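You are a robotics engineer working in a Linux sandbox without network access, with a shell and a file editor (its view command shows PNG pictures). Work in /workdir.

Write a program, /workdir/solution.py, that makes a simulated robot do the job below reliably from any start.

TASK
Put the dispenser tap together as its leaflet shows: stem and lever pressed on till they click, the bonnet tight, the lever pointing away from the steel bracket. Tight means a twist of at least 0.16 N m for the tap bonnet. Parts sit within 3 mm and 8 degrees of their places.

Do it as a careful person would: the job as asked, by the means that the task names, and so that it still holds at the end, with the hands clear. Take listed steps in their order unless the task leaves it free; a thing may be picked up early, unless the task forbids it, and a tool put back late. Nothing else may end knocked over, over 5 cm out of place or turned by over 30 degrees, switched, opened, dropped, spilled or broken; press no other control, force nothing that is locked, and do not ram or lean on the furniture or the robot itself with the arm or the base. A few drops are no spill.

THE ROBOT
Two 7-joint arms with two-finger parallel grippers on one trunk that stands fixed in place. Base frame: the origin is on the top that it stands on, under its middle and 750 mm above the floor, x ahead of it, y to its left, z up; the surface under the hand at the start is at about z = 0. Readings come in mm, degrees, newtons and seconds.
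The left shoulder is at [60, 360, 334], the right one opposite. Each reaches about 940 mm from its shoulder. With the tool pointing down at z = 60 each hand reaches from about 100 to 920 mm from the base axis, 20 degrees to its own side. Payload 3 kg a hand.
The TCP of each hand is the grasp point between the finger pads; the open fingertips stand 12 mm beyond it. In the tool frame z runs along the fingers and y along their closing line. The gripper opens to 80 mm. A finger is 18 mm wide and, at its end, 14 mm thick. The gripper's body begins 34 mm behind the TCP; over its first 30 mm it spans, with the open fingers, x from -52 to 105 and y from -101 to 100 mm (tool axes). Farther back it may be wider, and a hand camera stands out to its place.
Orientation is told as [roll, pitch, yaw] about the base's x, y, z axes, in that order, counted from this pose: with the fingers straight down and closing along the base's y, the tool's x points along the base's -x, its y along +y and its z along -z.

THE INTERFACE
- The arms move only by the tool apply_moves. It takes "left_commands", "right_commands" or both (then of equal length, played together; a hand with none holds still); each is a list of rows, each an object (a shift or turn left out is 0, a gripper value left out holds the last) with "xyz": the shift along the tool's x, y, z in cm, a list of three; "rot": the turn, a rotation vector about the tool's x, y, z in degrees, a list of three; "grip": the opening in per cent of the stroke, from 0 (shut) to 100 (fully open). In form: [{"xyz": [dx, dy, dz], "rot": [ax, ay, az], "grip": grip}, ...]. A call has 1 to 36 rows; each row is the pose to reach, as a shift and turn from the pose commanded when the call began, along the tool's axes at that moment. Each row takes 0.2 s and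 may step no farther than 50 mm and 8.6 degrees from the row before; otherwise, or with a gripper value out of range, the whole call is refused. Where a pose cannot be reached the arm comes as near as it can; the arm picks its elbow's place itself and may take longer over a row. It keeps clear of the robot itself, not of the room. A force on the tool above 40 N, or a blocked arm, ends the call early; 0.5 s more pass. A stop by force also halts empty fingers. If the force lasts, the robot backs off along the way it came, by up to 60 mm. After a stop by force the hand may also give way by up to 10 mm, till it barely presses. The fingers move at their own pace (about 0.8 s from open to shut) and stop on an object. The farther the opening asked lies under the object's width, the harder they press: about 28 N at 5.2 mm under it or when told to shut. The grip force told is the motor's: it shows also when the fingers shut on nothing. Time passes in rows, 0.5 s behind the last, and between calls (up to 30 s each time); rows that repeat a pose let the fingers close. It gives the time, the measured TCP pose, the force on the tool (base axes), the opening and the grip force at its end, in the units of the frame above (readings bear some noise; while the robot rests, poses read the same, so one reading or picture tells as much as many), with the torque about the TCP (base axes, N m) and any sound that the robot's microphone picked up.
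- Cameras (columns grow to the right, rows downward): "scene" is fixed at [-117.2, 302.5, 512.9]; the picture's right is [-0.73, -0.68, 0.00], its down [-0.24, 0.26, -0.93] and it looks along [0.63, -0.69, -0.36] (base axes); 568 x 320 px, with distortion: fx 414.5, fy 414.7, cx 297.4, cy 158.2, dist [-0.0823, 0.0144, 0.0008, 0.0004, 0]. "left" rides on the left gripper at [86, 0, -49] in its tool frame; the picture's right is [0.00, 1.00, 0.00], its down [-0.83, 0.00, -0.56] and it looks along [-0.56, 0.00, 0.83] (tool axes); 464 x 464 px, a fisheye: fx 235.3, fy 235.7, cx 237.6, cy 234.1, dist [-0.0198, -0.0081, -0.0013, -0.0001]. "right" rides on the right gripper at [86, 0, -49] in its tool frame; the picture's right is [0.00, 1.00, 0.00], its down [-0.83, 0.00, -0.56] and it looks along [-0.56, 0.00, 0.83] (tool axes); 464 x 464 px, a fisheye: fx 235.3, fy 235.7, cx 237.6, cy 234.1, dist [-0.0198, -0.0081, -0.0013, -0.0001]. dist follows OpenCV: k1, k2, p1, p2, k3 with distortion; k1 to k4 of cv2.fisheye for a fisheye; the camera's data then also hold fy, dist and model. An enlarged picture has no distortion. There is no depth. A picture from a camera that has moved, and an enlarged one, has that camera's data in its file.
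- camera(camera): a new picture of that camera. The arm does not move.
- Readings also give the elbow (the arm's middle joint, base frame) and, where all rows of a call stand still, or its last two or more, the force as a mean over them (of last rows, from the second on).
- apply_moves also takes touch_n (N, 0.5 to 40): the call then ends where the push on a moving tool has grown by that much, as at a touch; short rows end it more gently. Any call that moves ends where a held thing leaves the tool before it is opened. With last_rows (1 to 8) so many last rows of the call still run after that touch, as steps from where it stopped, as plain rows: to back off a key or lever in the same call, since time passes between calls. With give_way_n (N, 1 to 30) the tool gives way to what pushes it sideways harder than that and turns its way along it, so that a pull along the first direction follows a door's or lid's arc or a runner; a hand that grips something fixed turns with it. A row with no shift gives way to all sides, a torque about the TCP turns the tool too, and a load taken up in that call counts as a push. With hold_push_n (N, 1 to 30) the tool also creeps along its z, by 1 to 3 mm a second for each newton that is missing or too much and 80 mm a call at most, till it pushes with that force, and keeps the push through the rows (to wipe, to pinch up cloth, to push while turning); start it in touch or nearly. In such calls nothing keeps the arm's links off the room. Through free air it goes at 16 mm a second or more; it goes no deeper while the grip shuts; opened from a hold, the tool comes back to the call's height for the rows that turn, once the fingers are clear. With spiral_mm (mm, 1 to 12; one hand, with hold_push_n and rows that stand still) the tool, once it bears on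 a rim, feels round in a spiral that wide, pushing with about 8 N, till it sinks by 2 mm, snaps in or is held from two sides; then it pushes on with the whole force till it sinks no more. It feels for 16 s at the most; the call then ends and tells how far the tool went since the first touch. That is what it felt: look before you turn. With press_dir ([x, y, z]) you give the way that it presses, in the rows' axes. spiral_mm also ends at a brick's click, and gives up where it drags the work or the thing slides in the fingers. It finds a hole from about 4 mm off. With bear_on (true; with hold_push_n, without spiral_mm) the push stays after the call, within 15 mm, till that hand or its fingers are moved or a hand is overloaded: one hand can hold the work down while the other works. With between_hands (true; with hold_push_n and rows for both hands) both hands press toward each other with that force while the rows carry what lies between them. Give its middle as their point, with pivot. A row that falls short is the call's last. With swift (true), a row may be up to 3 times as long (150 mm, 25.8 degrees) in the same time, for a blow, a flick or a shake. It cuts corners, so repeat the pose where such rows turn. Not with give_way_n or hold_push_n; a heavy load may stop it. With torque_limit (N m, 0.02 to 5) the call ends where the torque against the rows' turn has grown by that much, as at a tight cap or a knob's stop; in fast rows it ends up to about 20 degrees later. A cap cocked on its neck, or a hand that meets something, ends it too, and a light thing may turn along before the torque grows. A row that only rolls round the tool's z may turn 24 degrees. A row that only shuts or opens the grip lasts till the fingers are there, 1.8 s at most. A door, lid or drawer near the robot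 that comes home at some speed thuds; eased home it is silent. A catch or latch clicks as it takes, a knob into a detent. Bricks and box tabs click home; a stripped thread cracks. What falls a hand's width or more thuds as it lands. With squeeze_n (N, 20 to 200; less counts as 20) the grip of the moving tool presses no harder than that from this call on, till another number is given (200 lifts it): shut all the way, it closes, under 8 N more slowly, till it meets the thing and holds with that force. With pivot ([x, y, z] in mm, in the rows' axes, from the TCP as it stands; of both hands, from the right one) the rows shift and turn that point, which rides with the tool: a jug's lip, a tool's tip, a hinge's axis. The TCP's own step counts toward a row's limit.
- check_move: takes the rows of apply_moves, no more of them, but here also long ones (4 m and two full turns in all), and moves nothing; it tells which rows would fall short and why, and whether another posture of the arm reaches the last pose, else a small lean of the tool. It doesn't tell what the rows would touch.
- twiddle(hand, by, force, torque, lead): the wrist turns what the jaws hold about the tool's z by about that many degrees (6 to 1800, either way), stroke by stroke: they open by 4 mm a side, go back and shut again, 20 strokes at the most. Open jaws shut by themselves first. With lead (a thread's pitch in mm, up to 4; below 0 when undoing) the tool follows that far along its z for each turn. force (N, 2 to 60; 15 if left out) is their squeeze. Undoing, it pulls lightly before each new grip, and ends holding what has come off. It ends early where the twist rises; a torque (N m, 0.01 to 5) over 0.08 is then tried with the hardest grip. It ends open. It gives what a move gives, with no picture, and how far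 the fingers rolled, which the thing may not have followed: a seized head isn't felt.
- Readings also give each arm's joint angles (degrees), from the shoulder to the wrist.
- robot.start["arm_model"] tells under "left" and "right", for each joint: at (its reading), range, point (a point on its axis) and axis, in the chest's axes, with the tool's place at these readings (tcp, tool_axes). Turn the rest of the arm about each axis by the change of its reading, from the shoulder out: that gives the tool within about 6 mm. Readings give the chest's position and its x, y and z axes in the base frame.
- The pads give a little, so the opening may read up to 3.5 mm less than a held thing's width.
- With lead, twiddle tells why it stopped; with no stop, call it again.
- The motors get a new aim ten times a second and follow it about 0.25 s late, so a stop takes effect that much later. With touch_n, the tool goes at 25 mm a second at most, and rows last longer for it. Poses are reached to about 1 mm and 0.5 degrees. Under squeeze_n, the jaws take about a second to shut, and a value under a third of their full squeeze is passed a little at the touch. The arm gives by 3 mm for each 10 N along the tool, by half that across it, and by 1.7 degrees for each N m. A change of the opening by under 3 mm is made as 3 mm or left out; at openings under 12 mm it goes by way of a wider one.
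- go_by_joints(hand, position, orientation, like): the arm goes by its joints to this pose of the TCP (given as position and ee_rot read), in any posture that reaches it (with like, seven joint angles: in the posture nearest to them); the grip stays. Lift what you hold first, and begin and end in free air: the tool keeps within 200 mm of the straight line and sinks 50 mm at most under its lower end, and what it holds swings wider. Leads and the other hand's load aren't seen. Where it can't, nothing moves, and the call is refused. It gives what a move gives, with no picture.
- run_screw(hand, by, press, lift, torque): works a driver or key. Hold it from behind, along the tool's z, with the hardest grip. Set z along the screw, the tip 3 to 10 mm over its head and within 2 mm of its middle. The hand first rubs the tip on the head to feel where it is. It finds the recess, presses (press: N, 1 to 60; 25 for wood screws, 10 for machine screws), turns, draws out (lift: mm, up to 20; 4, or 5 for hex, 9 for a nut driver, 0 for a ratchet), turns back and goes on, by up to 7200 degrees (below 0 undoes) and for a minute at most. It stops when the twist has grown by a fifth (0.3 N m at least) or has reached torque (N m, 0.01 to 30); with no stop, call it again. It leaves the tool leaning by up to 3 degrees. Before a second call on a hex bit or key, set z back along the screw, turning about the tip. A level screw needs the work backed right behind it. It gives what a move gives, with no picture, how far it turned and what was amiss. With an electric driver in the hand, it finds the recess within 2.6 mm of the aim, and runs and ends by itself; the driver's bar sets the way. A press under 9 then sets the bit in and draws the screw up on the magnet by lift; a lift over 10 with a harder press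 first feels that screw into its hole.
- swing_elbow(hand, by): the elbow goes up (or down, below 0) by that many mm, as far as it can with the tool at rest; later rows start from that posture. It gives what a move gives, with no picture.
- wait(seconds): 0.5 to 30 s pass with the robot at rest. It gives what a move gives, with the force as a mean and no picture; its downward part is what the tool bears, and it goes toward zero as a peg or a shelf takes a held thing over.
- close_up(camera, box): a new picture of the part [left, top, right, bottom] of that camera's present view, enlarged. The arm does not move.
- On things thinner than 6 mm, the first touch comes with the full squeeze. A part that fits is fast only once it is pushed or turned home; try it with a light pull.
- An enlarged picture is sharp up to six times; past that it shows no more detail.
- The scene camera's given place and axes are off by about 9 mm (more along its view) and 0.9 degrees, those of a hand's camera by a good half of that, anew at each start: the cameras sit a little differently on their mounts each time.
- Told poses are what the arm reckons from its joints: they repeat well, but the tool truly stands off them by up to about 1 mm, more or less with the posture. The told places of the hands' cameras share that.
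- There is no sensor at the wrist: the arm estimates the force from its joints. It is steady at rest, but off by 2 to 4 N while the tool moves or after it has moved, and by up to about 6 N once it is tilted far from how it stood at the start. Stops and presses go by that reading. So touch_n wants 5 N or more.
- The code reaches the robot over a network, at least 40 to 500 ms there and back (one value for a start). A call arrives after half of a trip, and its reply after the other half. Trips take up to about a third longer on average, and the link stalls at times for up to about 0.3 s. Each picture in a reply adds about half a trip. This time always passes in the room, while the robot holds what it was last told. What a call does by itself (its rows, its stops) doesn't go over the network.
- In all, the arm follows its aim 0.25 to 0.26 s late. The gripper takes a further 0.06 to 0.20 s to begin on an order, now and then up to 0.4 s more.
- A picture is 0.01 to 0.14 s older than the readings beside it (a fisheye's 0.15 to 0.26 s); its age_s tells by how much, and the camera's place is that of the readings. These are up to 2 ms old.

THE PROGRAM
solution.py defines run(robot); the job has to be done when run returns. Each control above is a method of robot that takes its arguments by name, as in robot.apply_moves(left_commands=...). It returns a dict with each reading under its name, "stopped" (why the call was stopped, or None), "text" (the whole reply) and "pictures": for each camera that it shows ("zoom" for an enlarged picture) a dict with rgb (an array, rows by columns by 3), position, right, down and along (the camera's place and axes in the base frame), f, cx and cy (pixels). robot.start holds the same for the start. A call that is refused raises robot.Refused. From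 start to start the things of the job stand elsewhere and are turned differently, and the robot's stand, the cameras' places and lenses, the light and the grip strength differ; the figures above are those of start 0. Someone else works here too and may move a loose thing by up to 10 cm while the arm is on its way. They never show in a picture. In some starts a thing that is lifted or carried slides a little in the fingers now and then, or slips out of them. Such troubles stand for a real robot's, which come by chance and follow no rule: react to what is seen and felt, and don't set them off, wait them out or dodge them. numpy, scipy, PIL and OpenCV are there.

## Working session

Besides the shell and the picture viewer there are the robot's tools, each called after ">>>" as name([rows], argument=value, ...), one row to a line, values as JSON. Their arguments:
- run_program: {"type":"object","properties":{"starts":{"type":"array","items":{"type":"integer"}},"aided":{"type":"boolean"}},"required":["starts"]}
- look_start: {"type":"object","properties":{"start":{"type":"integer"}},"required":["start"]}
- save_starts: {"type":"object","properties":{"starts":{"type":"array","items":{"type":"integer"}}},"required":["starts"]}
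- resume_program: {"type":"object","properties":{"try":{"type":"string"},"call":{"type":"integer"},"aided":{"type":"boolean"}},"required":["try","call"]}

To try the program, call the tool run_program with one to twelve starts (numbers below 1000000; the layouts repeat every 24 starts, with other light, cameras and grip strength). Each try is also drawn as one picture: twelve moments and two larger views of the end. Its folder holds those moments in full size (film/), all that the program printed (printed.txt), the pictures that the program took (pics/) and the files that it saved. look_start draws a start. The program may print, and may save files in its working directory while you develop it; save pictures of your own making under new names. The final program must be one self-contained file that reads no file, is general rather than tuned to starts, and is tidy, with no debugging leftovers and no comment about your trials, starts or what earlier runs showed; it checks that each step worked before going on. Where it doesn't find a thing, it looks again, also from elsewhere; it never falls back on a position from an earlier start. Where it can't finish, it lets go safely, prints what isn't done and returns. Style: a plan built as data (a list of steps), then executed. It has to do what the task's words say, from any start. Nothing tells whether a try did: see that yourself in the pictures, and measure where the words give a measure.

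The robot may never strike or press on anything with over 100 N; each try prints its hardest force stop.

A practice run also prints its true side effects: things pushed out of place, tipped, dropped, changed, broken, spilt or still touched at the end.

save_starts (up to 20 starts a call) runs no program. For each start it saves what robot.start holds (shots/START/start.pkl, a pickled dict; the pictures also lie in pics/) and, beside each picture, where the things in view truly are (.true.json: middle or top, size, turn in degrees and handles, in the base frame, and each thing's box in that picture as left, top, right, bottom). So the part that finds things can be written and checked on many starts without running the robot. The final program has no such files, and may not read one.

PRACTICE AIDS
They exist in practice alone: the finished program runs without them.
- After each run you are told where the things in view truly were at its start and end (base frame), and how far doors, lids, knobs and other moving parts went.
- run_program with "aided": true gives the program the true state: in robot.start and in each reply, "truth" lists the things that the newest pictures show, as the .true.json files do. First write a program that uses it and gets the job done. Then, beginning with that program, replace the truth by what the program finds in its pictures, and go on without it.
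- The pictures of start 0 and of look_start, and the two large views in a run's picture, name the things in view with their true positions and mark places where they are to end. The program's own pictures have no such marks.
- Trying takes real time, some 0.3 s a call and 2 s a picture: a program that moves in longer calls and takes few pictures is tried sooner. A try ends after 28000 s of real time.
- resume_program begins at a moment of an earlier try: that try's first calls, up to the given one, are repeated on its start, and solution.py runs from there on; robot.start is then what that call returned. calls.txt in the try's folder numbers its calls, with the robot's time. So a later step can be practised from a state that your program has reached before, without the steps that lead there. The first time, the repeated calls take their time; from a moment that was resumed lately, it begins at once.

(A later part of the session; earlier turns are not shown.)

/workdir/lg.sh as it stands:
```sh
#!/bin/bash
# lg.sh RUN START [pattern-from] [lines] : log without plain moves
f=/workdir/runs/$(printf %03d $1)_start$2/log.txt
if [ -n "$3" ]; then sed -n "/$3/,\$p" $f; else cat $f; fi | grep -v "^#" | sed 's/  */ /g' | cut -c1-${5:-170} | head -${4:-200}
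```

>>> run_program(starts=[125,128,129,130,131,132,133,134,135,136,137,139], aided=true)

```text
start 125: the program ran to its end; ended at 565 s after 411 calls; force stops 0; side effects: none; picture: runs/041_start125/film.png
truly, at the start (base frame, mm): seal cup middle [221.0, -234.0, 10.0], turned 31.0 degrees; tap spring middle [404.0, -395.0, 20.0], turned -43.0 degrees; valve stem middle [460.0, -273.0, 6.0], turned -112.0 degrees; tap bonnet middle [336.0, -285.0, 10.0], turned 108.0 degrees; blue tap lever middle [253.0, -473.0, 6.0], turned 115.0 degrees; mill spindle middle [403.0, 5.0, 68.0], turned -90.0 degrees; dispenser tap leaflet middle [607.0, -305.0, 133.0], turned -90.0 degrees; tap parts board middle [348.0, -395.0, 13.0], turned -90.0 degrees; spring collar middle [403.0, 59.0, 18.0], turned -90.0 degrees; domed nut middle [346.0, 2.0, 23.0], turned -90.0 degrees; mill spring middle [403.0, 113.0, 20.0], turned -90.0 degrees; thumb nut middle [346.0, 56.0, 21.0], turned -90.0 degrees; mill parts board middle [348.0, 85.0, 11.0], turned -90.0 degrees; thumb nut middle [346.0, 109.0, 21.0], turned -90.0 degrees; crank knob middle [290.0, 30.0, 29.0], turned -90.0 degrees; grind ring middle [406.0, 167.0, 21.0], turned -90.0 degrees
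truly, at the end (base frame, mm): tap spring middle [340.0, -214.0, 74.0], turned -50.0 degrees; valve stem middle [338.0, -215.0, 77.0], turned -106.0 degrees; tap bonnet middle [338.0, -215.0, 73.0], turned -161.0 degrees; blue tap lever middle [323.0, -215.0, 93.0], turned -90.0 degrees; tap parts board middle [348.0, -395.0, 13.0], turned -90.0 degrees; dispenser tap leaflet middle [607.0, -305.0, 133.0], turned -90.0 degrees; hand mill leaflet middle [642.0, 330.0, 133.0], turned -90.0 degrees; mill spindle middle [403.0, 5.0, 68.0], turned -90.0 degrees; domed nut middle [346.0, 2.0, 23.0], turned -90.0 degrees; crank knob middle [290.0, 30.0, 29.0], turned -90.0 degrees; mill case middle [333.0, 300.0, 69.0], turned -90.0 degrees; grind ring middle [406.0, 167.0, 21.0], turned -90.0 degrees; mill spring middle [403.0, 113.0, 20.0], turned -90.0 degrees; cone burr middle [342.0, 165.0, 23.0], turned -90.0 degrees; thumb nut middle [346.0, 56.0, 21.0], turned -90.0 degrees; spring collar middle [403.0, 59.0, 18.0], turned -90.0 degrees
The tap is assembled.

start 128: the program ran to its end; ended at 571 s after 430 calls; force stops 0; side effects: none; picture: runs/041_start128/film.png
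truly, at the start (base frame, mm): seal cup middle [218.0, -575.0, 10.0], turned -53.0 degrees; tap spring middle [513.0, -416.0, 6.0], turned 151.0 degrees; valve stem middle [435.0, -292.0, 6.0], turned 148.0 degrees; tap bonnet middle [294.0, -358.0, 10.0], turned 75.0 degrees; blue tap lever middle [374.0, -502.0, 20.0], turned 19.0 degrees; mill spindle middle [403.0, -95.0, 68.0], turned -90.0 degrees; tap parts board middle [348.0, -495.0, 13.0], turned -90.0 degrees; spring collar middle [403.0, -41.0, 18.0], turned -90.0 degrees; mill spring middle [403.0, 13.0, 20.0], turned -90.0 degrees; grind ring middle [406.0, 67.0, 21.0], turned -90.0 degrees; hand mill leaflet middle [642.0, 230.0, 133.0], turned -90.0 degrees; thumb nut middle [346.0, -44.0, 21.0], turned -90.0 degrees; thumb nut middle [346.0, 9.0, 21.0], turned -90.0 degrees; domed nut middle [346.0, -98.0, 23.0], turned -90.0 degrees; mill parts board middle [348.0, -15.0, 11.0], turned -90.0 degrees; cone burr middle [342.0, 65.0, 23.0], turned -90.0 degrees
truly, at the end (base frame, mm): tap spring middle [338.0, -315.0, 74.0], turned 150.0 degrees; valve stem middle [338.0, -314.0, 77.0], turned -101.0 degrees; tap bonnet middle [338.0, -315.0, 73.0], turned 52.0 degrees; blue tap lever middle [322.0, -314.0, 93.0], turned -90.0 degrees; mill spindle middle [403.0, -95.0, 68.0], turned -90.0 degrees; domed nut middle [346.0, -98.0, 23.0], turned -90.0 degrees; crank knob middle [290.0, -70.0, 29.0], turned -90.0 degrees; hand mill leaflet middle [642.0, 230.0, 133.0], turned -90.0 degrees; thumb nut middle [346.0, -44.0, 21.0], turned -90.0 degrees; spring collar middle [403.0, -41.0, 18.0], turned -90.0 degrees; mill parts board middle [348.0, -15.0, 11.0], turned -90.0 degrees; thumb nut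 middle [346.0, 9.0, 21.0], turned -90.0 degrees; mill spring middle [403.0, 13.0, 20.0], turned -90.0 degrees; tap parts board middle [348.0, -495.0, 13.0], turned -90.0 degrees; mill case middle [333.0, 200.0, 69.0], turned -90.0 degrees; mill crank middle [288.0, 31.0, 25.0], turned -90.0 degrees
The tap is assembled.

start 129: the program ran to its end; ended at 554 s after 429 calls; force stops 0; side effects: none; picture: runs/041_start129/film.png
truly, at the start (base frame, mm): seal cup middle [447.0, -576.0, 10.0], turned -83.0 degrees; tap spring middle [268.0, -531.0, 20.0], turned -52.0 degrees; valve stem middle [458.0, -460.0, 6.0], turned 1.0 degrees; tap bonnet middle [178.0, -600.0, 10.0], turned 75.0 degrees; blue tap lever middle [321.0, -579.0, 16.0], turned 80.0 degrees; hand mill leaflet middle [642.0, 130.0, 133.0], turned -90.0 degrees; dispenser tap leaflet middle [635.0, -456.0, 133.0], turned -92.0 degrees; grind ring middle [406.0, -33.0, 21.0], turned -90.0 degrees; tap parts board middle [256.0, -581.0, 13.0], turned -73.0 degrees; mill spindle middle [403.0, -195.0, 68.0], turned -90.0 degrees; mill spring middle [403.0, -87.0, 20.0], turned -90.0 degrees; spring collar middle [403.0, -141.0, 18.0], turned -90.0 degrees; cone burr middle [342.0, -35.0, 23.0], turned -90.0 degrees; thumb nut middle [346.0, -91.0, 21.0], turned -90.0 degrees; thumb nut middle [346.0, -144.0, 21.0], turned -90.0 degrees; mill case middle [333.0, 100.0, 69.0], turned -90.0 degrees
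truly, at the end (base frame, mm): seal cup middle [339.0, -415.0, 56.0], turned 116.0 degrees; valve stem middle [339.0, -415.0, 77.0], turned -178.0 degrees; tap bonnet middle [338.0, -415.0, 73.0], turned -66.0 degrees; blue tap lever middle [323.0, -415.0, 93.0], turned -90.0 degrees; mill spindle middle [403.0, -195.0, 68.0], turned -90.0 degrees; domed nut middle [346.0, -198.0, 23.0], turned -90.0 degrees; crank knob middle [290.0, -170.0, 29.0], turned -90.0 degrees; thumb nut middle [346.0, -144.0, 21.0], turned -90.0 degrees; spring collar middle [403.0, -141.0, 18.0], turned -90.0 degrees; thumb nut middle [346.0, -91.0, 21.0], turned -90.0 degrees; mill parts board middle [348.0, -115.0, 11.0], turned -90.0 degrees; mill spring middle [403.0, -87.0, 20.0], turned -90.0 degrees; mill crank middle [288.0, -69.0, 25.0], turned -90.0 degrees; cone burr middle [342.0, -35.0, 23.0], turned -90.0 degrees; hand mill leaflet middle [642.0, 130.0, 133.0], turned -90.0 degrees; grind ring middle [406.0, -33.0, 21.0], turned -90.0 degrees
The tap is assembled.

start 130: the program ran to its end; ended at 609 s after 377 calls; force stops 0; side effects: none; picture: runs/041_start130/film.png
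truly, at the start (base frame, mm): seal cup middle [298.0, -503.0, 10.0], turned 128.0 degrees; tap spring middle [318.0, -339.0, 20.0], turned -43.0 degrees; valve stem middle [157.0, -232.0, 6.0], turned 133.0 degrees; tap bonnet middle [235.0, -441.0, 10.0], turned 28.0 degrees; blue tap lever middle [420.0, -439.0, 6.0], turned 169.0 degrees; tap parts board middle [357.0, -377.0, 13.0], turned -99.0 degrees; mill spindle middle [403.0, 5.0, 68.0], turned -90.0 degrees; dispenser tap leaflet middle [581.0, -241.0, 133.0], turned -82.0 degrees; spring collar middle [403.0, 59.0, 18.0], turned -90.0 degrees; domed nut middle [346.0, 2.0, 23.0], turned -90.0 degrees; thumb nut middle [346.0, 56.0, 21.0], turned -90.0 degrees; mill spring middle [403.0, 113.0, 20.0], turned -90.0 degrees; thumb nut middle [346.0, 109.0, 21.0], turned -90.0 degrees; crank knob middle [290.0, 30.0, 29.0], turned -90.0 degrees; mill parts board middle [348.0, 85.0, 11.0], turned -90.0 degrees; grind ring middle [406.0, 167.0, 21.0], turned -90.0 degrees
truly, at the end (base frame, mm): seal cup middle [339.0, -215.0, 56.0], turned -154.0 degrees; tap spring middle [339.0, -214.0, 74.0], turned 57.0 degrees; valve stem middle [339.0, -215.0, 77.0], turned -105.0 degrees; tap bonnet middle [338.0, -215.0, 73.0], turned 71.0 degrees; blue tap lever middle [323.0, -215.0, 93.0], turned -90.0 degrees; dispenser tap leaflet middle [581.0, -241.0, 133.0], turned -82.0 degrees; tap parts board middle [357.0, -377.0, 13.0], turned -99.0 degrees; hand mill leaflet middle [642.0, 330.0, 133.0], turned -90.0 degrees; mill spindle middle [403.0, 5.0, 68.0], turned -90.0 degrees; domed nut middle [346.0, 2.0, 23.0], turned -90.0 degrees; crank knob middle [290.0, 30.0, 29.0], turned -90.0 degrees;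 mill case middle [333.0, 300.0, 69.0], turned -90.0 degrees; grind ring middle [406.0, 167.0, 21.0], turned -90.0 degrees; mill spring middle [403.0, 113.0, 20.0], turned -90.0 degrees; thumb nut middle [346.0, 56.0, 21.0], turned -90.0 degrees; cone burr middle [342.0, 165.0, 23.0], turned -90.0 degrees
The tap is assembled.

start 131: the program ran to its end; ended at 644 s after 509 calls; force stops 0; side effects: none; picture: runs/041_start131/film.png
truly, at the start (base frame, mm): seal cup middle [241.0, -334.0, 10.0], turned -15.0 degrees; tap spring middle [223.0, -575.0, 20.0], turned -99.0 degrees; valve stem middle [462.0, -468.0, 6.0], turned -64.0 degrees; tap bonnet middle [338.0, -361.0, 12.0], turned 70.0 degrees; blue tap lever middle [455.0, -524.0, 6.0], turned 66.0 degrees; mill spindle middle [403.0, -95.0, 68.0], turned -90.0 degrees; dispenser tap leaflet middle [623.0, -368.0, 133.0], turned -85.0 degrees; spring collar middle [403.0, -41.0, 18.0], turned -90.0 degrees; domed nut middle [346.0, -98.0, 23.0], turned -90.0 degrees; mill spring middle [403.0, 13.0, 20.0], turned -90.0 degrees; thumb nut middle [346.0, -44.0, 21.0], turned -90.0 degrees; thumb nut middle [346.0, 9.0, 21.0], turned -90.0 degrees; crank knob middle [290.0, -70.0, 29.0], turned -90.0 degrees; grind ring middle [406.0, 67.0, 21.0], turned -90.0 degrees; mill parts board middle [348.0, -15.0, 11.0], turned -90.0 degrees; tap parts board middle [248.0, -503.0, 13.0], turned -65.0 degrees
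truly, at the end (base frame, mm): seal cup middle [339.0, -315.0, 56.0], turned -83.0 degrees; valve stem middle [339.0, -315.0, 77.0], turned -81.0 degrees; tap bonnet middle [338.0, -315.0, 73.0], turned 85.0 degrees; blue tap lever middle [323.0, -315.0, 93.0], turned -90.0 degrees; mill spindle middle [403.0, -95.0, 68.0], turned -90.0 degrees; domed nut middle [346.0, -98.0, 23.0], turned -90.0 degrees; crank knob middle [290.0, -70.0, 29.0], turned -90.0 degrees; hand mill leaflet middle [642.0, 230.0, 133.0], turned -90.0 degrees; thumb nut middle [346.0, -44.0, 21.0], turned -90.0 degrees; spring collar middle [403.0, -41.0, 18.0], turned -90.0 degrees; dispenser tap leaflet middle [623.0, -368.0, 133.0], turned -85.0 degrees; mill parts board middle [348.0, -15.0, 11.0], turned -90.0 degrees; thumb nut middle [346.0, 9.0, 21.0], turned -90.0 degrees; mill spring middle [403.0, 13.0, 20.0], turned -90.0 degrees; mill case middle [333.0, 200.0, 69.0], turned -90.0 degrees; mill crank middle [288.0, 31.0, 25.0], turned -90.0 degrees
The tap is assembled.

start 132: the program ran to its end; ended at 664 s after 443 calls; force stops 0; side effects: none; picture: runs/041_start132/film.png
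truly, at the start (base frame, mm): seal cup middle [405.0, -179.0, 10.0], turned -180.0 degrees; tap spring middle [231.0, -212.0, 6.0], turned 132.0 degrees; valve stem middle [490.0, -363.0, 6.0], turned -100.0 degrees; tap bonnet middle [402.0, -428.0, 19.0], turned 159.0 degrees; blue tap lever middle [262.0, -459.0, 10.0], turned 97.0 degrees; tap parts board middle [331.0, -433.0, 13.0], turned -89.0 degrees; dispenser tap leaflet middle [636.0, -307.0, 133.0], turned -91.0 degrees; mill spindle middle [403.0, 5.0, 68.0], turned -90.0 degrees; spring collar middle [403.0, 59.0, 18.0], turned -90.0 degrees; domed nut middle [346.0, 2.0, 23.0], turned -90.0 degrees; mill spring middle [403.0, 113.0, 20.0], turned -90.0 degrees; thumb nut middle [346.0, 56.0, 21.0], turned -90.0 degrees; crank knob middle [290.0, 30.0, 29.0], turned -90.0 degrees; mill parts board middle [348.0, 85.0, 11.0], turned -90.0 degrees; thumb nut middle [346.0, 109.0, 21.0], turned -90.0 degrees; grind ring middle [406.0, 167.0, 21.0], turned -90.0 degrees
truly, at the end (base frame, mm): seal cup middle [338.0, -214.0, 56.0], turned 165.0 degrees; valve stem middle [338.0, -214.0, 77.0], turned -45.0 degrees; tap bonnet middle [338.0, -215.0, 73.0], turned -169.0 degrees; blue tap lever middle [323.0, -214.0, 93.0], turned -90.0 degrees; hand mill leaflet middle [642.0, 330.0, 133.0], turned -90.0 degrees; mill spindle middle [403.0, 5.0, 68.0], turned -90.0 degrees; tap parts board middle [331.0, -433.0, 13.0], turned -89.0 degrees; dispenser tap leaflet middle [636.0, -307.0, 133.0], turned -91.0 degrees; domed nut middle [346.0, 2.0, 23.0], turned -90.0 degrees; crank knob middle [290.0, 30.0, 29.0], turned -90.0 degrees; mill case middle [333.0, 300.0, 69.0], turned -90.0 degrees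; grind ring middle [406.0, 167.0, 21.0], turned -90.0 degrees; mill spring middle [403.0, 113.0, 20.0], turned -90.0 degrees; thumb nut middle [346.0, 56.0, 21.0], turned -90.0 degrees; cone burr middle [342.0, 165.0, 23.0], turned -90.0 degrees; spring collar middle [403.0, 59.0, 18.0], turned -90.0 degrees
The tap is assembled.

start 133: the program ran to its end; ended at 804 s after 563 calls; force stops 0; side effects: none; picture: runs/041_start133/film.png
truly, at the start (base frame, mm): seal cup middle [236.0, -264.0, 10.0], turned -133.0 degrees; tap spring middle [300.0, -515.0, 6.0], turned -139.0 degrees; valve stem middle [412.0, -242.0, 6.0], turned 175.0 degrees; tap bonnet middle [439.0, -496.0, 10.0], turned -41.0 degrees; blue tap lever middle [258.0, -411.0, 6.0], turned -116.0 degrees; mill spindle middle [403.0, 5.0, 68.0], turned -90.0 degrees; spring collar middle [403.0, 59.0, 18.0], turned -90.0 degrees; tap parts board middle [348.0, -395.0, 13.0], turned -90.0 degrees; domed nut middle [346.0, 2.0, 23.0], turned -90.0 degrees; thumb nut middle [346.0, 56.0, 21.0], turned -90.0 degrees; mill spring middle [403.0, 113.0, 20.0], turned -90.0 degrees; crank knob middle [290.0, 30.0, 29.0], turned -90.0 degrees; thumb nut middle [346.0, 109.0, 21.0], turned -90.0 degrees; mill parts board middle [348.0, 85.0, 11.0], turned -90.0 degrees; dispenser tap leaflet middle [596.0, -290.0, 133.0], turned -94.0 degrees; grind ring middle [406.0, 167.0, 21.0], turned -90.0 degrees
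truly, at the end (base frame, mm): seal cup middle [338.0, -215.0, 56.0], turned 98.0 degrees; tap spring middle [339.0, -214.0, 74.0], turned -64.0 degrees; valve stem middle [338.0, -215.0, 77.0], turned -84.0 degrees; tap bonnet middle [338.0, -215.0, 73.0], turned 47.0 degrees; blue tap lever middle [323.0, -215.0, 93.0], turned -91.0 degrees; tap parts board middle [348.0, -395.0, 13.0], turned -90.0 degrees; dispenser tap leaflet middle [596.0, -290.0, 133.0], turned -94.0 degrees; hand mill leaflet middle [642.0, 330.0, 133.0], turned -90.0 degrees; mill spindle middle [403.0, 5.0, 68.0], turned -90.0 degrees; domed nut middle [346.0, 2.0, 23.0], turned -90.0 degrees; crank knob middle [290.0, 30.0, 29.0], turned -90.0 degrees; mill case middle [333.0, 300.0, 69.0], turned -90.0 degrees; grind ring middle [406.0, 167.0, 21.0], turned -90.0 degrees; mill spring middle [403.0, 113.0, 20.0], turned -90.0 degrees; thumb nut middle [346.0, 56.0, 21.0], turned -90.0 degrees; cone burr middle [342.0, 165.0, 23.0], turned -90.0 degrees
The tap is assembled.

start 134: the program ran to its end; ended at 1342 s after 1043 calls; force stops 0; side effects: none; picture: runs/041_start134/film.png
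truly, at the start (base frame, mm): seal cup middle [372.0, -508.0, 10.0], turned -160.0 degrees; tap spring middle [263.0, -251.0, 6.0], turned 86.0 degrees; valve stem middle [252.0, -431.0, 6.0], turned -59.0 degrees; tap bonnet middle [242.0, -340.0, 10.0], turned 165.0 degrees; blue tap lever middle [448.0, -470.0, 6.0], turned 165.0 degrees; mill spindle middle [403.0, 5.0, 68.0], turned -90.0 degrees; tap parts board middle [371.0, -384.0, 13.0], turned -84.0 degrees; spring collar middle [403.0, 59.0, 18.0], turned -90.0 degrees; dispenser tap leaflet middle [610.0, -320.0, 133.0], turned -90.0 degrees; domed nut middle [346.0, 2.0, 23.0], turned -90.0 degrees; mill spring middle [403.0, 113.0, 20.0], turned -90.0 degrees; thumb nut middle [346.0, 56.0, 21.0], turned -90.0 degrees; thumb nut middle [346.0, 109.0, 21.0], turned -90.0 degrees; mill parts board middle [348.0, 85.0, 11.0], turned -90.0 degrees; grind ring middle [406.0, 167.0, 21.0], turned -90.0 degrees; crank knob middle [290.0, 30.0, 29.0], turned -90.0 degrees
truly, at the end (base frame, mm): seal cup middle [338.0, -215.0, 56.0], turned -51.0 degrees; tap bonnet middle [338.0, -215.0, 73.0], turned 143.0 degrees; blue tap lever middle [323.0, -215.0, 93.0], turned -91.0 degrees; tap parts board middle [359.0, -382.0, 13.0], turned -90.0 degrees; hand mill leaflet middle [642.0, 330.0, 133.0], turned -90.0 degrees; dispenser tap leaflet middle [610.0, -320.0, 133.0], turned -90.0 degrees; mill spindle middle [403.0, 5.0, 68.0], turned -90.0 degrees; domed nut middle [346.0, 2.0, 23.0], turned -90.0 degrees; crank knob middle [290.0, 30.0, 29.0], turned -90.0 degrees; mill case middle [333.0, 300.0, 69.0], turned -90.0 degrees; grind ring middle [406.0, 167.0, 21.0], turned -90.0 degrees; mill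 spring middle [403.0, 113.0, 20.0], turned -90.0 degrees; thumb nut middle [346.0, 56.0, 21.0], turned -90.0 degrees; cone burr middle [342.0, 165.0, 23.0], turned -90.0 degrees; spring collar middle [403.0, 59.0, 18.0], turned -90.0 degrees; thumb nut middle [346.0, 109.0, 21.0], turned -90.0 degrees
The tap is assembled.

start 135: the program ran to its end; ended at 668 s after 432 calls; force stops 0; side effects: none; picture: runs/041_start135/film.png
truly, at the start (base frame, mm): seal cup middle [417.0, -382.0, 10.0], turned 98.0 degrees; tap spring middle [452.0, -232.0, 6.0], turned 79.0 degrees; valve stem middle [448.0, -270.0, 6.0], turned -126.0 degrees; tap bonnet middle [389.0, -504.0, 10.0], turned 6.0 degrees; blue tap lever middle [228.0, -359.0, 20.0], turned 47.0 degrees; dispenser tap leaflet middle [629.0, -257.0, 133.0], turned -88.0 degrees; mill spindle middle [403.0, 5.0, 68.0], turned -90.0 degrees; tap parts board middle [254.0, -369.0, 13.0], turned -115.0 degrees; spring collar middle [403.0, 59.0, 18.0], turned -90.0 degrees; domed nut middle [346.0, 2.0, 23.0], turned -90.0 degrees; mill spring middle [403.0, 113.0, 20.0], turned -90.0 degrees; thumb nut middle [346.0, 56.0, 21.0], turned -90.0 degrees; grind ring middle [406.0, 167.0, 21.0], turned -90.0 degrees; mill parts board middle [348.0, 85.0, 11.0], turned -90.0 degrees; thumb nut middle [346.0, 109.0, 21.0], turned -90.0 degrees; crank knob middle [290.0, 30.0, 29.0], turned -90.0 degrees
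truly, at the end (base frame, mm): seal cup middle [338.0, -214.0, 56.0], turned 105.0 degrees; tap spring middle [338.0, -214.0, 74.0], turned 63.0 degrees; valve stem middle [338.0, -214.0, 77.0], turned -102.0 degrees; tap bonnet middle [338.0, -215.0, 73.0], turned 9.0 degrees; blue tap lever middle [323.0, -214.0, 93.0], turned -90.0 degrees; tap parts board middle [254.0, -369.0, 13.0], turned -115.0 degrees; hand mill leaflet middle [642.0, 330.0, 133.0], turned -90.0 degrees; mill spindle middle [403.0, 5.0, 68.0], turned -90.0 degrees; dispenser tap leaflet middle [629.0, -257.0, 133.0], turned -88.0 degrees; domed nut middle [346.0, 2.0, 23.0], turned -90.0 degrees; crank knob middle [290.0, 30.0, 29.0], turned -90.0 degrees; mill case middle [333.0, 300.0, 69.0], turned -90.0 degrees; grind ring middle [406.0, 167.0, 21.0], turned -90.0 degrees; mill spring middle [403.0, 113.0, 20.0], turned -90.0 degrees; thumb nut middle [346.0, 56.0, 21.0], turned -90.0 degrees; cone burr middle [342.0, 165.0, 23.0], turned -90.0 degrees
The tap is assembled.

start 136: the program ran to its end; ended at 689 s after 419 calls; force stops 0; side effects: none; picture: runs/041_start136/film.png
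truly, at the start (base frame, mm): seal cup middle [279.0, -174.0, 10.0], turned 60.0 degrees; tap spring middle [449.0, -449.0, 6.0], turned 170.0 degrees; valve stem middle [401.0, -292.0, 6.0], turned -19.0 degrees; tap bonnet middle [209.0, -291.0, 24.0], turned -17.0 degrees; blue tap lever middle [442.0, -391.0, 6.0], turned -46.0 degrees; tap parts board middle [254.0, -356.0, 13.0], turned -82.0 degrees; mill spindle middle [403.0, 5.0, 68.0], turned -90.0 degrees; dispenser tap leaflet middle [616.0, -295.0, 133.0], turned -87.0 degrees; spring collar middle [403.0, 59.0, 18.0], turned -90.0 degrees; mill spring middle [403.0, 113.0, 20.0], turned -90.0 degrees; domed nut middle [346.0, 2.0, 23.0], turned -90.0 degrees; thumb nut middle [346.0, 56.0, 21.0], turned -90.0 degrees; grind ring middle [406.0, 167.0, 21.0], turned -90.0 degrees; thumb nut middle [346.0, 109.0, 21.0], turned -90.0 degrees; mill parts board middle [348.0, 85.0, 11.0], turned -90.0 degrees; hand mill leaflet middle [642.0, 330.0, 133.0], turned -90.0 degrees
truly, at the end (base frame, mm): tap spring middle [338.0, -214.0, 74.0], turned -100.0 degrees; valve stem middle [339.0, -215.0, 77.0], turned -105.0 degrees; tap bonnet middle [338.0, -215.0, 73.0], turned 125.0 degrees; blue tap lever middle [323.0, -215.0, 93.0], turned -90.0 degrees; tap parts board middle [254.0, -356.0, 13.0], turned -82.0 degrees; hand mill leaflet middle [642.0, 330.0, 133.0], turned -90.0 degrees; dispenser tap leaflet middle [616.0, -295.0, 133.0], turned -87.0 degrees; mill spindle middle [403.0, 5.0, 68.0], turned -90.0 degrees; domed nut middle [346.0, 2.0, 23.0], turned -90.0 degrees; crank knob middle [290.0, 30.0, 29.0], turned -90.0 degrees; mill case middle [333.0, 300.0, 69.0], turned -90.0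 degrees; grind ring middle [406.0, 167.0, 21.0], turned -90.0 degrees; mill spring middle [403.0, 113.0, 20.0], turned -90.0 degrees; thumb nut middle [346.0, 56.0, 21.0], turned -90.0 degrees; cone burr middle [342.0, 165.0, 23.0], turned -90.0 degrees; spring collar middle [403.0, 59.0, 18.0], turned -90.0 degrees
The tap is assembled.

start 137: the program ran to its end; ended at 532 s after 418 calls; force stops 0; side effects: none; picture: runs/041_start137/film.png
truly, at the start (base frame, mm): seal cup middle [376.0, -460.0, 10.0], turned 117.0 degrees; tap spring middle [477.0, -285.0, 6.0], turned 28.0 degrees; valve stem middle [341.0, -501.0, 6.0], turned 27.0 degrees; tap bonnet middle [339.0, -337.0, 10.0], turned -163.0 degrees; blue tap lever middle [293.0, -436.0, 10.0], turned 169.0 degrees; dispenser tap leaflet middle [621.0, -243.0, 133.0], turned -89.0 degrees; tap parts board middle [253.0, -354.0, 13.0], turned -61.0 degrees; mill spindle middle [403.0, 5.0, 68.0], turned -90.0 degrees; spring collar middle [403.0, 59.0, 18.0], turned -90.0 degrees; mill spring middle [403.0, 113.0, 20.0], turned -90.0 degrees; hand mill leaflet middle [642.0, 330.0, 133.0], turned -90.0 degrees; grind ring middle [406.0, 167.0, 21.0], turned -90.0 degrees; domed nut middle [346.0, 2.0, 23.0], turned -90.0 degrees; thumb nut middle [346.0, 56.0, 21.0], turned -90.0 degrees; thumb nut middle [346.0, 109.0, 21.0], turned -90.0 degrees; mill parts board middle [348.0, 85.0, 11.0], turned -90.0 degrees
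truly, at the end (base frame, mm): tap spring middle [337.0, -216.0, 74.0], turned 24.0 degrees; tap bonnet middle [338.0, -215.0, 73.0], turned 164.0 degrees; blue tap lever middle [323.0, -215.0, 93.0], turned -90.0 degrees; tap parts board middle [253.0, -354.0, 13.0], turned -61.0 degrees; hand mill leaflet middle [642.0, 330.0, 133.0], turned -90.0 degrees; dispenser tap leaflet middle [621.0, -243.0, 133.0], turned -89.0 degrees; mill spindle middle [403.0, 5.0, 68.0], turned -90.0 degrees; domed nut middle [346.0, 2.0, 23.0], turned -90.0 degrees; crank knob middle [290.0, 30.0, 29.0], turned -90.0 degrees; mill case middle [333.0, 300.0, 69.0], turned -90.0 degrees; grind ring middle [406.0, 167.0, 21.0], turned -90.0 degrees; mill spring middle [403.0, 113.0, 20.0], turned -90.0 degrees; thumb nut middle [346.0, 56.0, 21.0], turned -90.0 degrees; cone burr middle [342.0, 165.0, 23.0], turned -90.0 degrees; spring collar middle [403.0, 59.0, 18.0], turned -90.0 degrees; thumb nut middle [346.0, 109.0, 21.0], turned -90.0 degrees
The tap is assembled.

start 139: the program ran to its end; ended at 891 s after 582 calls; force stops 0; side effects: none; picture: runs/041_start139/film.png
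truly, at the start (base frame, mm): seal cup middle [223.0, -265.0, 10.0], turned 140.0 degrees; tap spring middle [361.0, -506.0, 20.0], turned -78.0 degrees; valve stem middle [217.0, -522.0, 6.0], turned -17.0 degrees; tap bonnet middle [420.0, -424.0, 10.0], turned -34.0 degrees; blue tap lever middle [256.0, -604.0, 6.0], turned 140.0 degrees; mill spindle middle [353.0, -95.0, 68.0], turned -90.0 degrees; tap parts board middle [310.0, -490.0, 13.0], turned -88.0 degrees; dispenser tap leaflet middle [567.0, -390.0, 133.0], turned -91.0 degrees; spring collar middle [353.0, -41.0, 18.0], turned -90.0 degrees; mill spring middle [353.0, 13.0, 20.0], turned -90.0 degrees; grind ring middle [356.0, 67.0, 21.0], turned -90.0 degrees; thumb nut middle [296.0, -44.0, 21.0], turned -90.0 degrees; thumb nut middle [296.0, 9.0, 21.0], turned -90.0 degrees; domed nut middle [296.0, -98.0, 23.0], turned -90.0 degrees; hand mill leaflet middle [592.0, 230.0, 133.0], turned -90.0 degrees; mill parts board middle [298.0, -15.0, 11.0], turned -90.0 degrees
truly, at the end (base frame, mm): seal cup middle [288.0, -315.0, 56.0], turned 174.0 degrees; tap spring middle [286.0, -315.0, 74.0], turned 69.0 degrees; tap bonnet middle [288.0, -315.0, 73.0], turned -139.0 degrees; blue tap lever middle [272.0, -315.0, 93.0], turned -90.0 degrees; mill spindle middle [353.0, -95.0, 68.0], turned -90.0 degrees; domed nut middle [296.0, -98.0, 23.0], turned -90.0 degrees; hand mill leaflet middle [592.0, 230.0, 133.0], turned -90.0 degrees; crank knob middle [240.0, -70.0, 29.0], turned -90.0 degrees; dispenser tap leaflet middle [567.0, -390.0, 133.0], turned -91.0 degrees; thumb nut middle [296.0, -44.0, 21.0], turned -90.0 degrees; spring collar middle [353.0, -41.0, 18.0], turned -90.0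 degrees; mill parts board middle [298.0, -15.0, 11.0], turned -90.0 degrees; thumb nut middle [296.0, 9.0, 21.0], turned -90.0 degrees; mill spring middle [353.0, 13.0, 20.0], turned -90.0 degrees; tap parts board middle [310.0, -485.0, 13.0], turned -90.0 degrees; mill crank middle [238.0, 31.0, 25.0], turned -90.0 degrees
The tap is assembled.
```

```bash
cd /workdir && wc -l src/* && cat mk.sh && ./lg.sh 41 134 "STEP put the stem" 90 170
```

```text
   187 src/a_core.py
   166 src/b_models.py
   194 src/c_vision.py
    85 src/d_kinematics.py
   102 src/e_collision.py
    97 src/g_arm.py
    69 src/h_eye.py
   416 src/i_survey.py
   404 src/j_plan.py
   422 src/k_hand.py
    37 src/l_job.py
  2179 total
#!/bin/bash
# mk.sh [extra files]: builds solution.py
cd /workdir; cat src/[a-z]_*.py "$@" > solution.py; python3 -m py_compile solution.py
STEP put the stem into the seal cup call 109 cpu 54
PICK stem cost 11 point [ 0. 0. 27.] w 7 pitch 90 lean 8 goal [ 261.5 -431.7 14.2] open 39.5 q [-22. 17. 17. 155. 150. -19. -2.] 9s
 o12 look stem mid [ 252.6 -431.8 6.1] tilt 98.4 az -5 yaw -4.5 sup 0.84 TRUE [252.0, -431.0, 6.0] tilt 98
 o13 look stem mid [ 252.2 -431.4 6.1] tilt 98.3 az -5 yaw -4.5 sup 0.89 TRUE [252.0, -431.0, 6.0] tilt 98
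 o14 held stem mid [ 250.9 -436. 9.3] tilt 97.1 az 26 yaw 25.8 sup 0.68 point [-2.3 -0.1 7. ] moved [-2.6 -0.1 -3. ] [ 0. 1.2 -0.3] TRUE [245.0, -439.0, 7.0] tilt 99
REFUSED go_by_joints it found no way there; nothing moved [ -5.2 -8.1 6.9 161.7 120.4 25.6 16.8]
 o15 held stem mid [ 338.3 -214.8 110.1] tilt 0.5 az -109 yaw -89.8 sup 0.69 point [-2.3 -0.2 6.9] moved [-0.1 -0.1 -0.1] [ 0. 0.3 -0.1] TRUE [339.0, -213.0, 105.0] tilt 
FEEL_IN call 130
 o16 held stem mid [ 338. -215.1 99.3] tilt 0.2 az -27 yaw -89.8 sup 0.70 point [-2.4 -0.3 6.9] moved [-0. -0.1 -0. ] [-0. -0. -0.] TRUE [338.0, -213.0, 94.0] tilt 2
 tap [ 338. -214.9 0.2] by [-0.5 -0.2 0.1] sight [ 0. 0.4 -0.9]
SUNK push 4.6 held at [ 338.1 -215.1 63.9]
 o17 held stem mid [ 337.6 -214.8 99. ] tilt 0.6 az 92 yaw -89.7 sup 0.66 point [-2.4 -0.3 6.9] moved [-0. 0. -0.] [-0. -0.6 -0.2] TRUE [338.0, -213.0, 94.0] tilt 3
 tap [ 337.9 -214.7 0.2] by [-0.4 0. 0.1] sight [ 0. 0.4 -0.9]
SUNK push 6.5 held at [ 338.8 -212.8 70.8]
 o18 held stem mid [ 337.8 -215.4 99.3] tilt 0.5 az -1 yaw -89.8 sup 0.70 point [-2.4 -0.3 6.9] moved [-0. -0.1 0. ] [ 0. -0.1 0.2] TRUE [338.0, -213.0, 94.0] tilt 3
 tap [ 338.2 -215.1 0.2] by [ 0. -0.3 0. ] sight [ 0. 0.4 -0.9]
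SUNK push 8.8 held at [ 338. -216.1 63.7]
 o19 held stem mid [ 337.8 -215.2 99.1] tilt 0.2 az 21 yaw -89.8 sup 0.69 point [-2.4 -0.3 6.9] moved [-0. -0. 0.] [ 0. -0.1 0.1] TRUE [338.0, -213.0, 94.0] tilt 3
 tap [ 338.1 -214.8 0.3] by [-0.1 -0. 0.1] sight [ 0. 0.4 -0.9]
SUNK push 8.4 held at [ 338.2 -211. 70.6]
 o20 held stem mid [ 338. -215. 99.2] tilt 0.3 az -130 yaw -89.8 sup 0.70 point [-2.4 -0.3 6.9] moved [-0. 0. 0.] [-0. -0. -0.] TRUE [338.0, -213.0, 94.0] tilt 2
 tap [ 338. -214.7 0.3] by [-0.2 0.1 0.1] sight [ 0. 0.4 -0.9]
SUNK push 5.1 held at [ 337.8 -217.8 63.4]
 o21 held stem mid [ 338. -215.7 99.1] tilt 0.2 az 148 yaw -89.7 sup 0.72 point [-2.4 -0.3 6.9] moved [-0. -0. -0.] [ 0. 0.1 -0. ] TRUE [338.0, -213.0, 94.0] tilt 2
 tap [ 338.1 -214.9 0.3] by [-0. -0.1 0.1] sight [ 0. 0.4 -0.9]
SUNK push 6.6 held at [ 337.1 -213.2 70.7]
 o22 held stem mid [ 337.8 -215.6 99.2] tilt 0.3 az -138 yaw -89.7 sup 0.70 point [-2.5 -0.3 7. ] moved [-0. 0. 0.] [-0. -0. -0.] TRUE [338.0, -213.0, 94.0] tilt 2
 tap [ 338. -215. 0.2] by [-0.1 -0.3 0. ] sight [ 0. 0.4 -0.9]
SUNK push 7.0 held at [ 339. -216.1 63.6]
 o23 held stem mid [ 337.5 -216. 98.8] tilt 0.2 az -122 yaw -89.7 sup 0.72 point [-2.5 -0.3 7. ] moved [-0. -0. 0.] [0. 0. 0.1] TRUE [338.0, -214.0, 93.0] tilt 2
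 tap [ 338. -214.9 0.3] by [-0.2 -0.1 0.1] sight [ 0. 0.4 -0.9]
SUNK push 5.6 held at [ 339.4 -214.6 69.1]
 o24 held stem mid [ 337.7 -215.7 99.2] tilt 0.3 az 121 yaw -89.7 sup 0.74 point [-2.5 -0.3 6.9] moved [-0. 0. -0.1] [-0. -0.4 0. ] TRUE [338.0, -213.0, 94.0] tilt 3
 tap [ 338. -215. 0.3] by [-0.1 -0.1 0.1] sight [ 0. 0.4 -0.9]
SUNK push 4.9 held at [ 336.8 -215.6 63.4]
While trying to put the stem into the seal cup: the stem does not go in
 o25 held stem mid [ 337.9 -215.3 110.3] tilt 0.3 az -142 yaw -90.0 sup 0.67 point [-2.6 -0.2 6.8] moved [-0.1 0. -0.1] [ 0. 0.3 -0.1] TRUE [338.0, -213.0, 105.0] tilt 3
FEEL_IN call 233
 o26 held stem mid [ 338.1 -215.1 99.4] tilt 0.5 az -137 yaw -90.1 sup 0.65 point [-2.6 -0.3 6.8] moved [-0. -0. 0.] [-0. 0.2 -0.1] TRUE [338.0, -213.0, 94.0] tilt 3
 tap [ 338. -214.6 0.4] by [-0.1 0.2 0.1] sight [ 0. 0.4 -0.9]
SUNK push 5.9 held at [ 338.1 -214.9 63.6]
 o27 held stem mid [ 338.1 -215.5 98.8] tilt 0.6 az 79 yaw -90.0 sup 0.64 point [-2.7 -0.2 6.7] moved [-0.1 0.1 -0.1] [-0. -0.6 0.1] TRUE [338.0, -213.0, 94.0] tilt 4
 tap [ 338. -214.8 0.3] by [-0.1 -0. 0.1] sight [ 0. 0.4 -0.9]
SUNK push 6.3 held at [ 338.9 -212.6 70.3]
 o28 held stem mid [ 337.8 -215. 99.3] tilt 0.2 az -53 yaw -90.0 sup 0.64 point [-2.7 -0.3 6.7] moved [ 0. -0. 0.] [0. 0. 0.] TRUE [338.0, -213.0, 94.0] tilt 3
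 tap [ 337.9 -214.7 0.4] by [-0.2 0.1 0.1] sight [ 0. 0.4 -0.9]
SUNK push 7.3 held at [ 337.8 -216. 63.3]
 o29 held stem mid [ 337.5 -215. 98.8] tilt 0.0 az -79 yaw -90.0 sup 0.62 point [-2.7 -0.3 6.7] moved [-0. -0. -0.] [-0. -0.1 -0.1] TRUE [338.0, -213.0, 94.0] tilt 3
 tap [ 337.8 -214.9 0.4] by [-0.3 -0. 0.1] sight [ 0. 0.4 -0.9]
SUNK push 7.0 held at [ 338.2 -211.7 70.6]
 o30 held stem mid [ 337.4 -214.8 99.4] tilt 0.1 az -132 yaw -90.0 sup 0.66 point [-2.7 -0.3 6.8] moved [-0. 0. 0.] [-0. 0. -0.1] TRUE [338.0, -213.0, 94.0] tilt 3
 tap [ 338.1 -214.8 0.4] by [0. 0. 0.2] sight [ 0. 0.4 -0.9]
SUNK push 6.8 held at [ 338.1 -216.9 63.2]
 o31 held stem mid [ 336.9 -215.2 99.3] tilt 0.1 az -141 yaw -90.0 sup 0.67 point [-2.7 -0.3 6.8] moved [-0. -0. -0.] [ 0. 0. -0.] TRUE [337.0, -213.0, 94.0] tilt 3
 tap [ 337.8 -214.6 0.4] by [-0.3 0.2 0.1] sight [ 0. 0.4 -0.9]
SUNK push 6.6 held at [ 337.1 -215.2 63.3]
 o32 held stem mid [ 337.4 -215.2 99.2] tilt 0.2 az -180 yaw -90.0 sup 0.64 point [-2.7 -0.3 6.8] moved [-0. 0. 0.] [-0. -0.1 -0.1] TRUE [338.0, -213.0, 94.0] tilt 3
 tap [ 338. -214.8 0.4] by [-0. -0. 0.1] sight [ 0. 0.4 -0.9]
SUNK push 7.4 held at [ 339.1 -216.3 63.4]
 o33 held stem mid [ 336.6 -215.5 99.2] tilt 0.3 az 37 yaw -89.9 sup 0.66 point [-2.7 -0.3 6.8] moved [-0. -0. -0.] [-0. -0. 0.1] TRUE [337.0, -213.0, 94.0] tilt 3
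 tap [ 337.8 -215. 0.4] by [-0.3 -0.2 0.1] sight [ 0. 0.4 -0.9]
SUNK push 5.1 held at [ 340.2 -213.5 70.7]
 o34 held stem mid [ 336.9 -215.2 99.2] tilt 0.2 az -5 yaw -89.9 sup 0.65 point [-2.8 -0.3 6.8] moved [-0. 0. 0.] [-0. -0. 0.] TRUE [337.0, -213.0, 94.0] tilt 3
 tap [ 337.9 -215. 0.4] by [-0.1 -0.1 0.1] sight [ 0. 0.4 -0.9]
SUNK push 7.2 held at [ 337.1 -215.8 63. ]
While trying to put the stem into the seal cup: the stem does not go in
 o35 held stem mid [ 337.9 -214.7 110.4] tilt 0.3 az -1 yaw -89.9 sup 0.68 point [-2.8 -0.2 6.8] moved [-0. 0.1 -0. ] [-0. -0. 0.1] TRUE [338.0, -213.0, 105.0] tilt 3
FEEL_IN call 339
 o36 held stem mid [ 338.4 -214.6 99.2] tilt 0.2 az 18 yaw -90.0 sup 0.65 point [-2.8 -0.3 6.8] moved [-0. -0.1 0. ] [-0. -0.1 -0.1] TRUE [338.0, -213.0, 94.0] tilt 3
 tap [ 338.4 -214.7 0.5] by [0.3 0.1 0.2] sight [ 0. 0.4 -0.9]
SUNK push 8.7 held at [ 338.7 -215.6 63.1]
 o37 held stem mid [ 337.6 -215. 99.5] tilt 0.4 az -123 yaw -89.9 sup 0.66 point [-2.8 -0.3 6.8] moved [ 0. -0. 0.] [ 0. 0.1 -0.1] TRUE [338.0, -213.0, 95.0] tilt 3
 tap [ 337.6 -214.8 0.4] by [-0.4 0. 0.1] sight [ 0. 0.4 -0.9]
SUNK push 6.6 held at [ 338.9 -212.5 70.5]
 o38 held stem mid [ 337.3 -215. 99.2] tilt 0.2 az -64 yaw -90.0 sup 0.65 point [-2.8 -0.3 6.8] moved [-0. 0. -0.] [0. 0. 0.1] TRUE [338.0, -213.0, 95.0] tilt 3
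 tap [ 337.9 -214.7 0.4] by [-0.1 0.1 0.1] sight [ 0. 0.4 -0.9]
SUNK push 6.7 held at [ 338.4 -215.5 63.2]
 o39 held stem mid [ 337.6 -215. 99.1] tilt 0.2 az -73 yaw -89.9 sup 0.67 point [-2.8 -0.3 6.8] moved [-0. -0. 0.] [0. 0. 0.1] TRUE [338.0, -213.0, 94.0] tilt 3
 tap [ 338. -214.8 0.5] by [-0.1 -0. 0.1] sight [ 0. 0.4 -0.9]
SUNK push 6.0 held at [ 338.6 -210.8 70.3]
 o40 held stem mid [ 338. -215. 98.7] tilt 0.1 az -34 yaw -89.9 sup 0.65 point [-2.8 -0.3 6.8] moved [-0. 0. 0.] [-0. -0.1 -0. ] TRUE [338.0, -213.0, 94.0] tilt 3
 tap [ 337.8 -214.8 0.4] by [-0.3 -0. 0.1] sight [ 0. 0.4 -0.9]
SUNK push 7.0 held at [ 337.8 -217.2 63.3]
 o41 held stem mid [ 337.8 -215.3 99.6] tilt 0.2 az -24 yaw -89.9 sup 0.64 point [-2.8 -0.3 6.8] moved [-0. 0. 0.] [0. 0.1 0.2] TRUE [338.0, -213.0, 95.0] tilt 3
 tap [ 338. -214.8 0.4] by [-0. 0. 0.1] sight [ 0. 0.4 -0.9]
SUNK push 8.5 held at [ 337.3 -214.9 63.3]
 o42 held stem mid [ 338.1 -215.1 99.3] tilt 0.1 az 44 yaw -89.9 sup 0.65 point [-2.8 -0.3 6.8] moved [-0. -0. -0.] [-0. -0.1 -0.1] TRUE [338.0, -213.0, 94.0] tilt 3
 tap [ 338. -214.7 0.5] by [0. 0.2 0.1] sight [ 0. 0.4 -0.9]
SUNK push 10.8 held at [ 338.9 -215.6 63.2]
 o43 held stem mid [ 338.1 -215.7 99.3] tilt 0.2 az -101 yaw -89.9 sup 0.65 point [-2.8 -0.3 6.8] moved [-0. -0. 0.] [0. 0. 0.1] TRUE [339.0, -214.0, 94.0] tilt 3
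```

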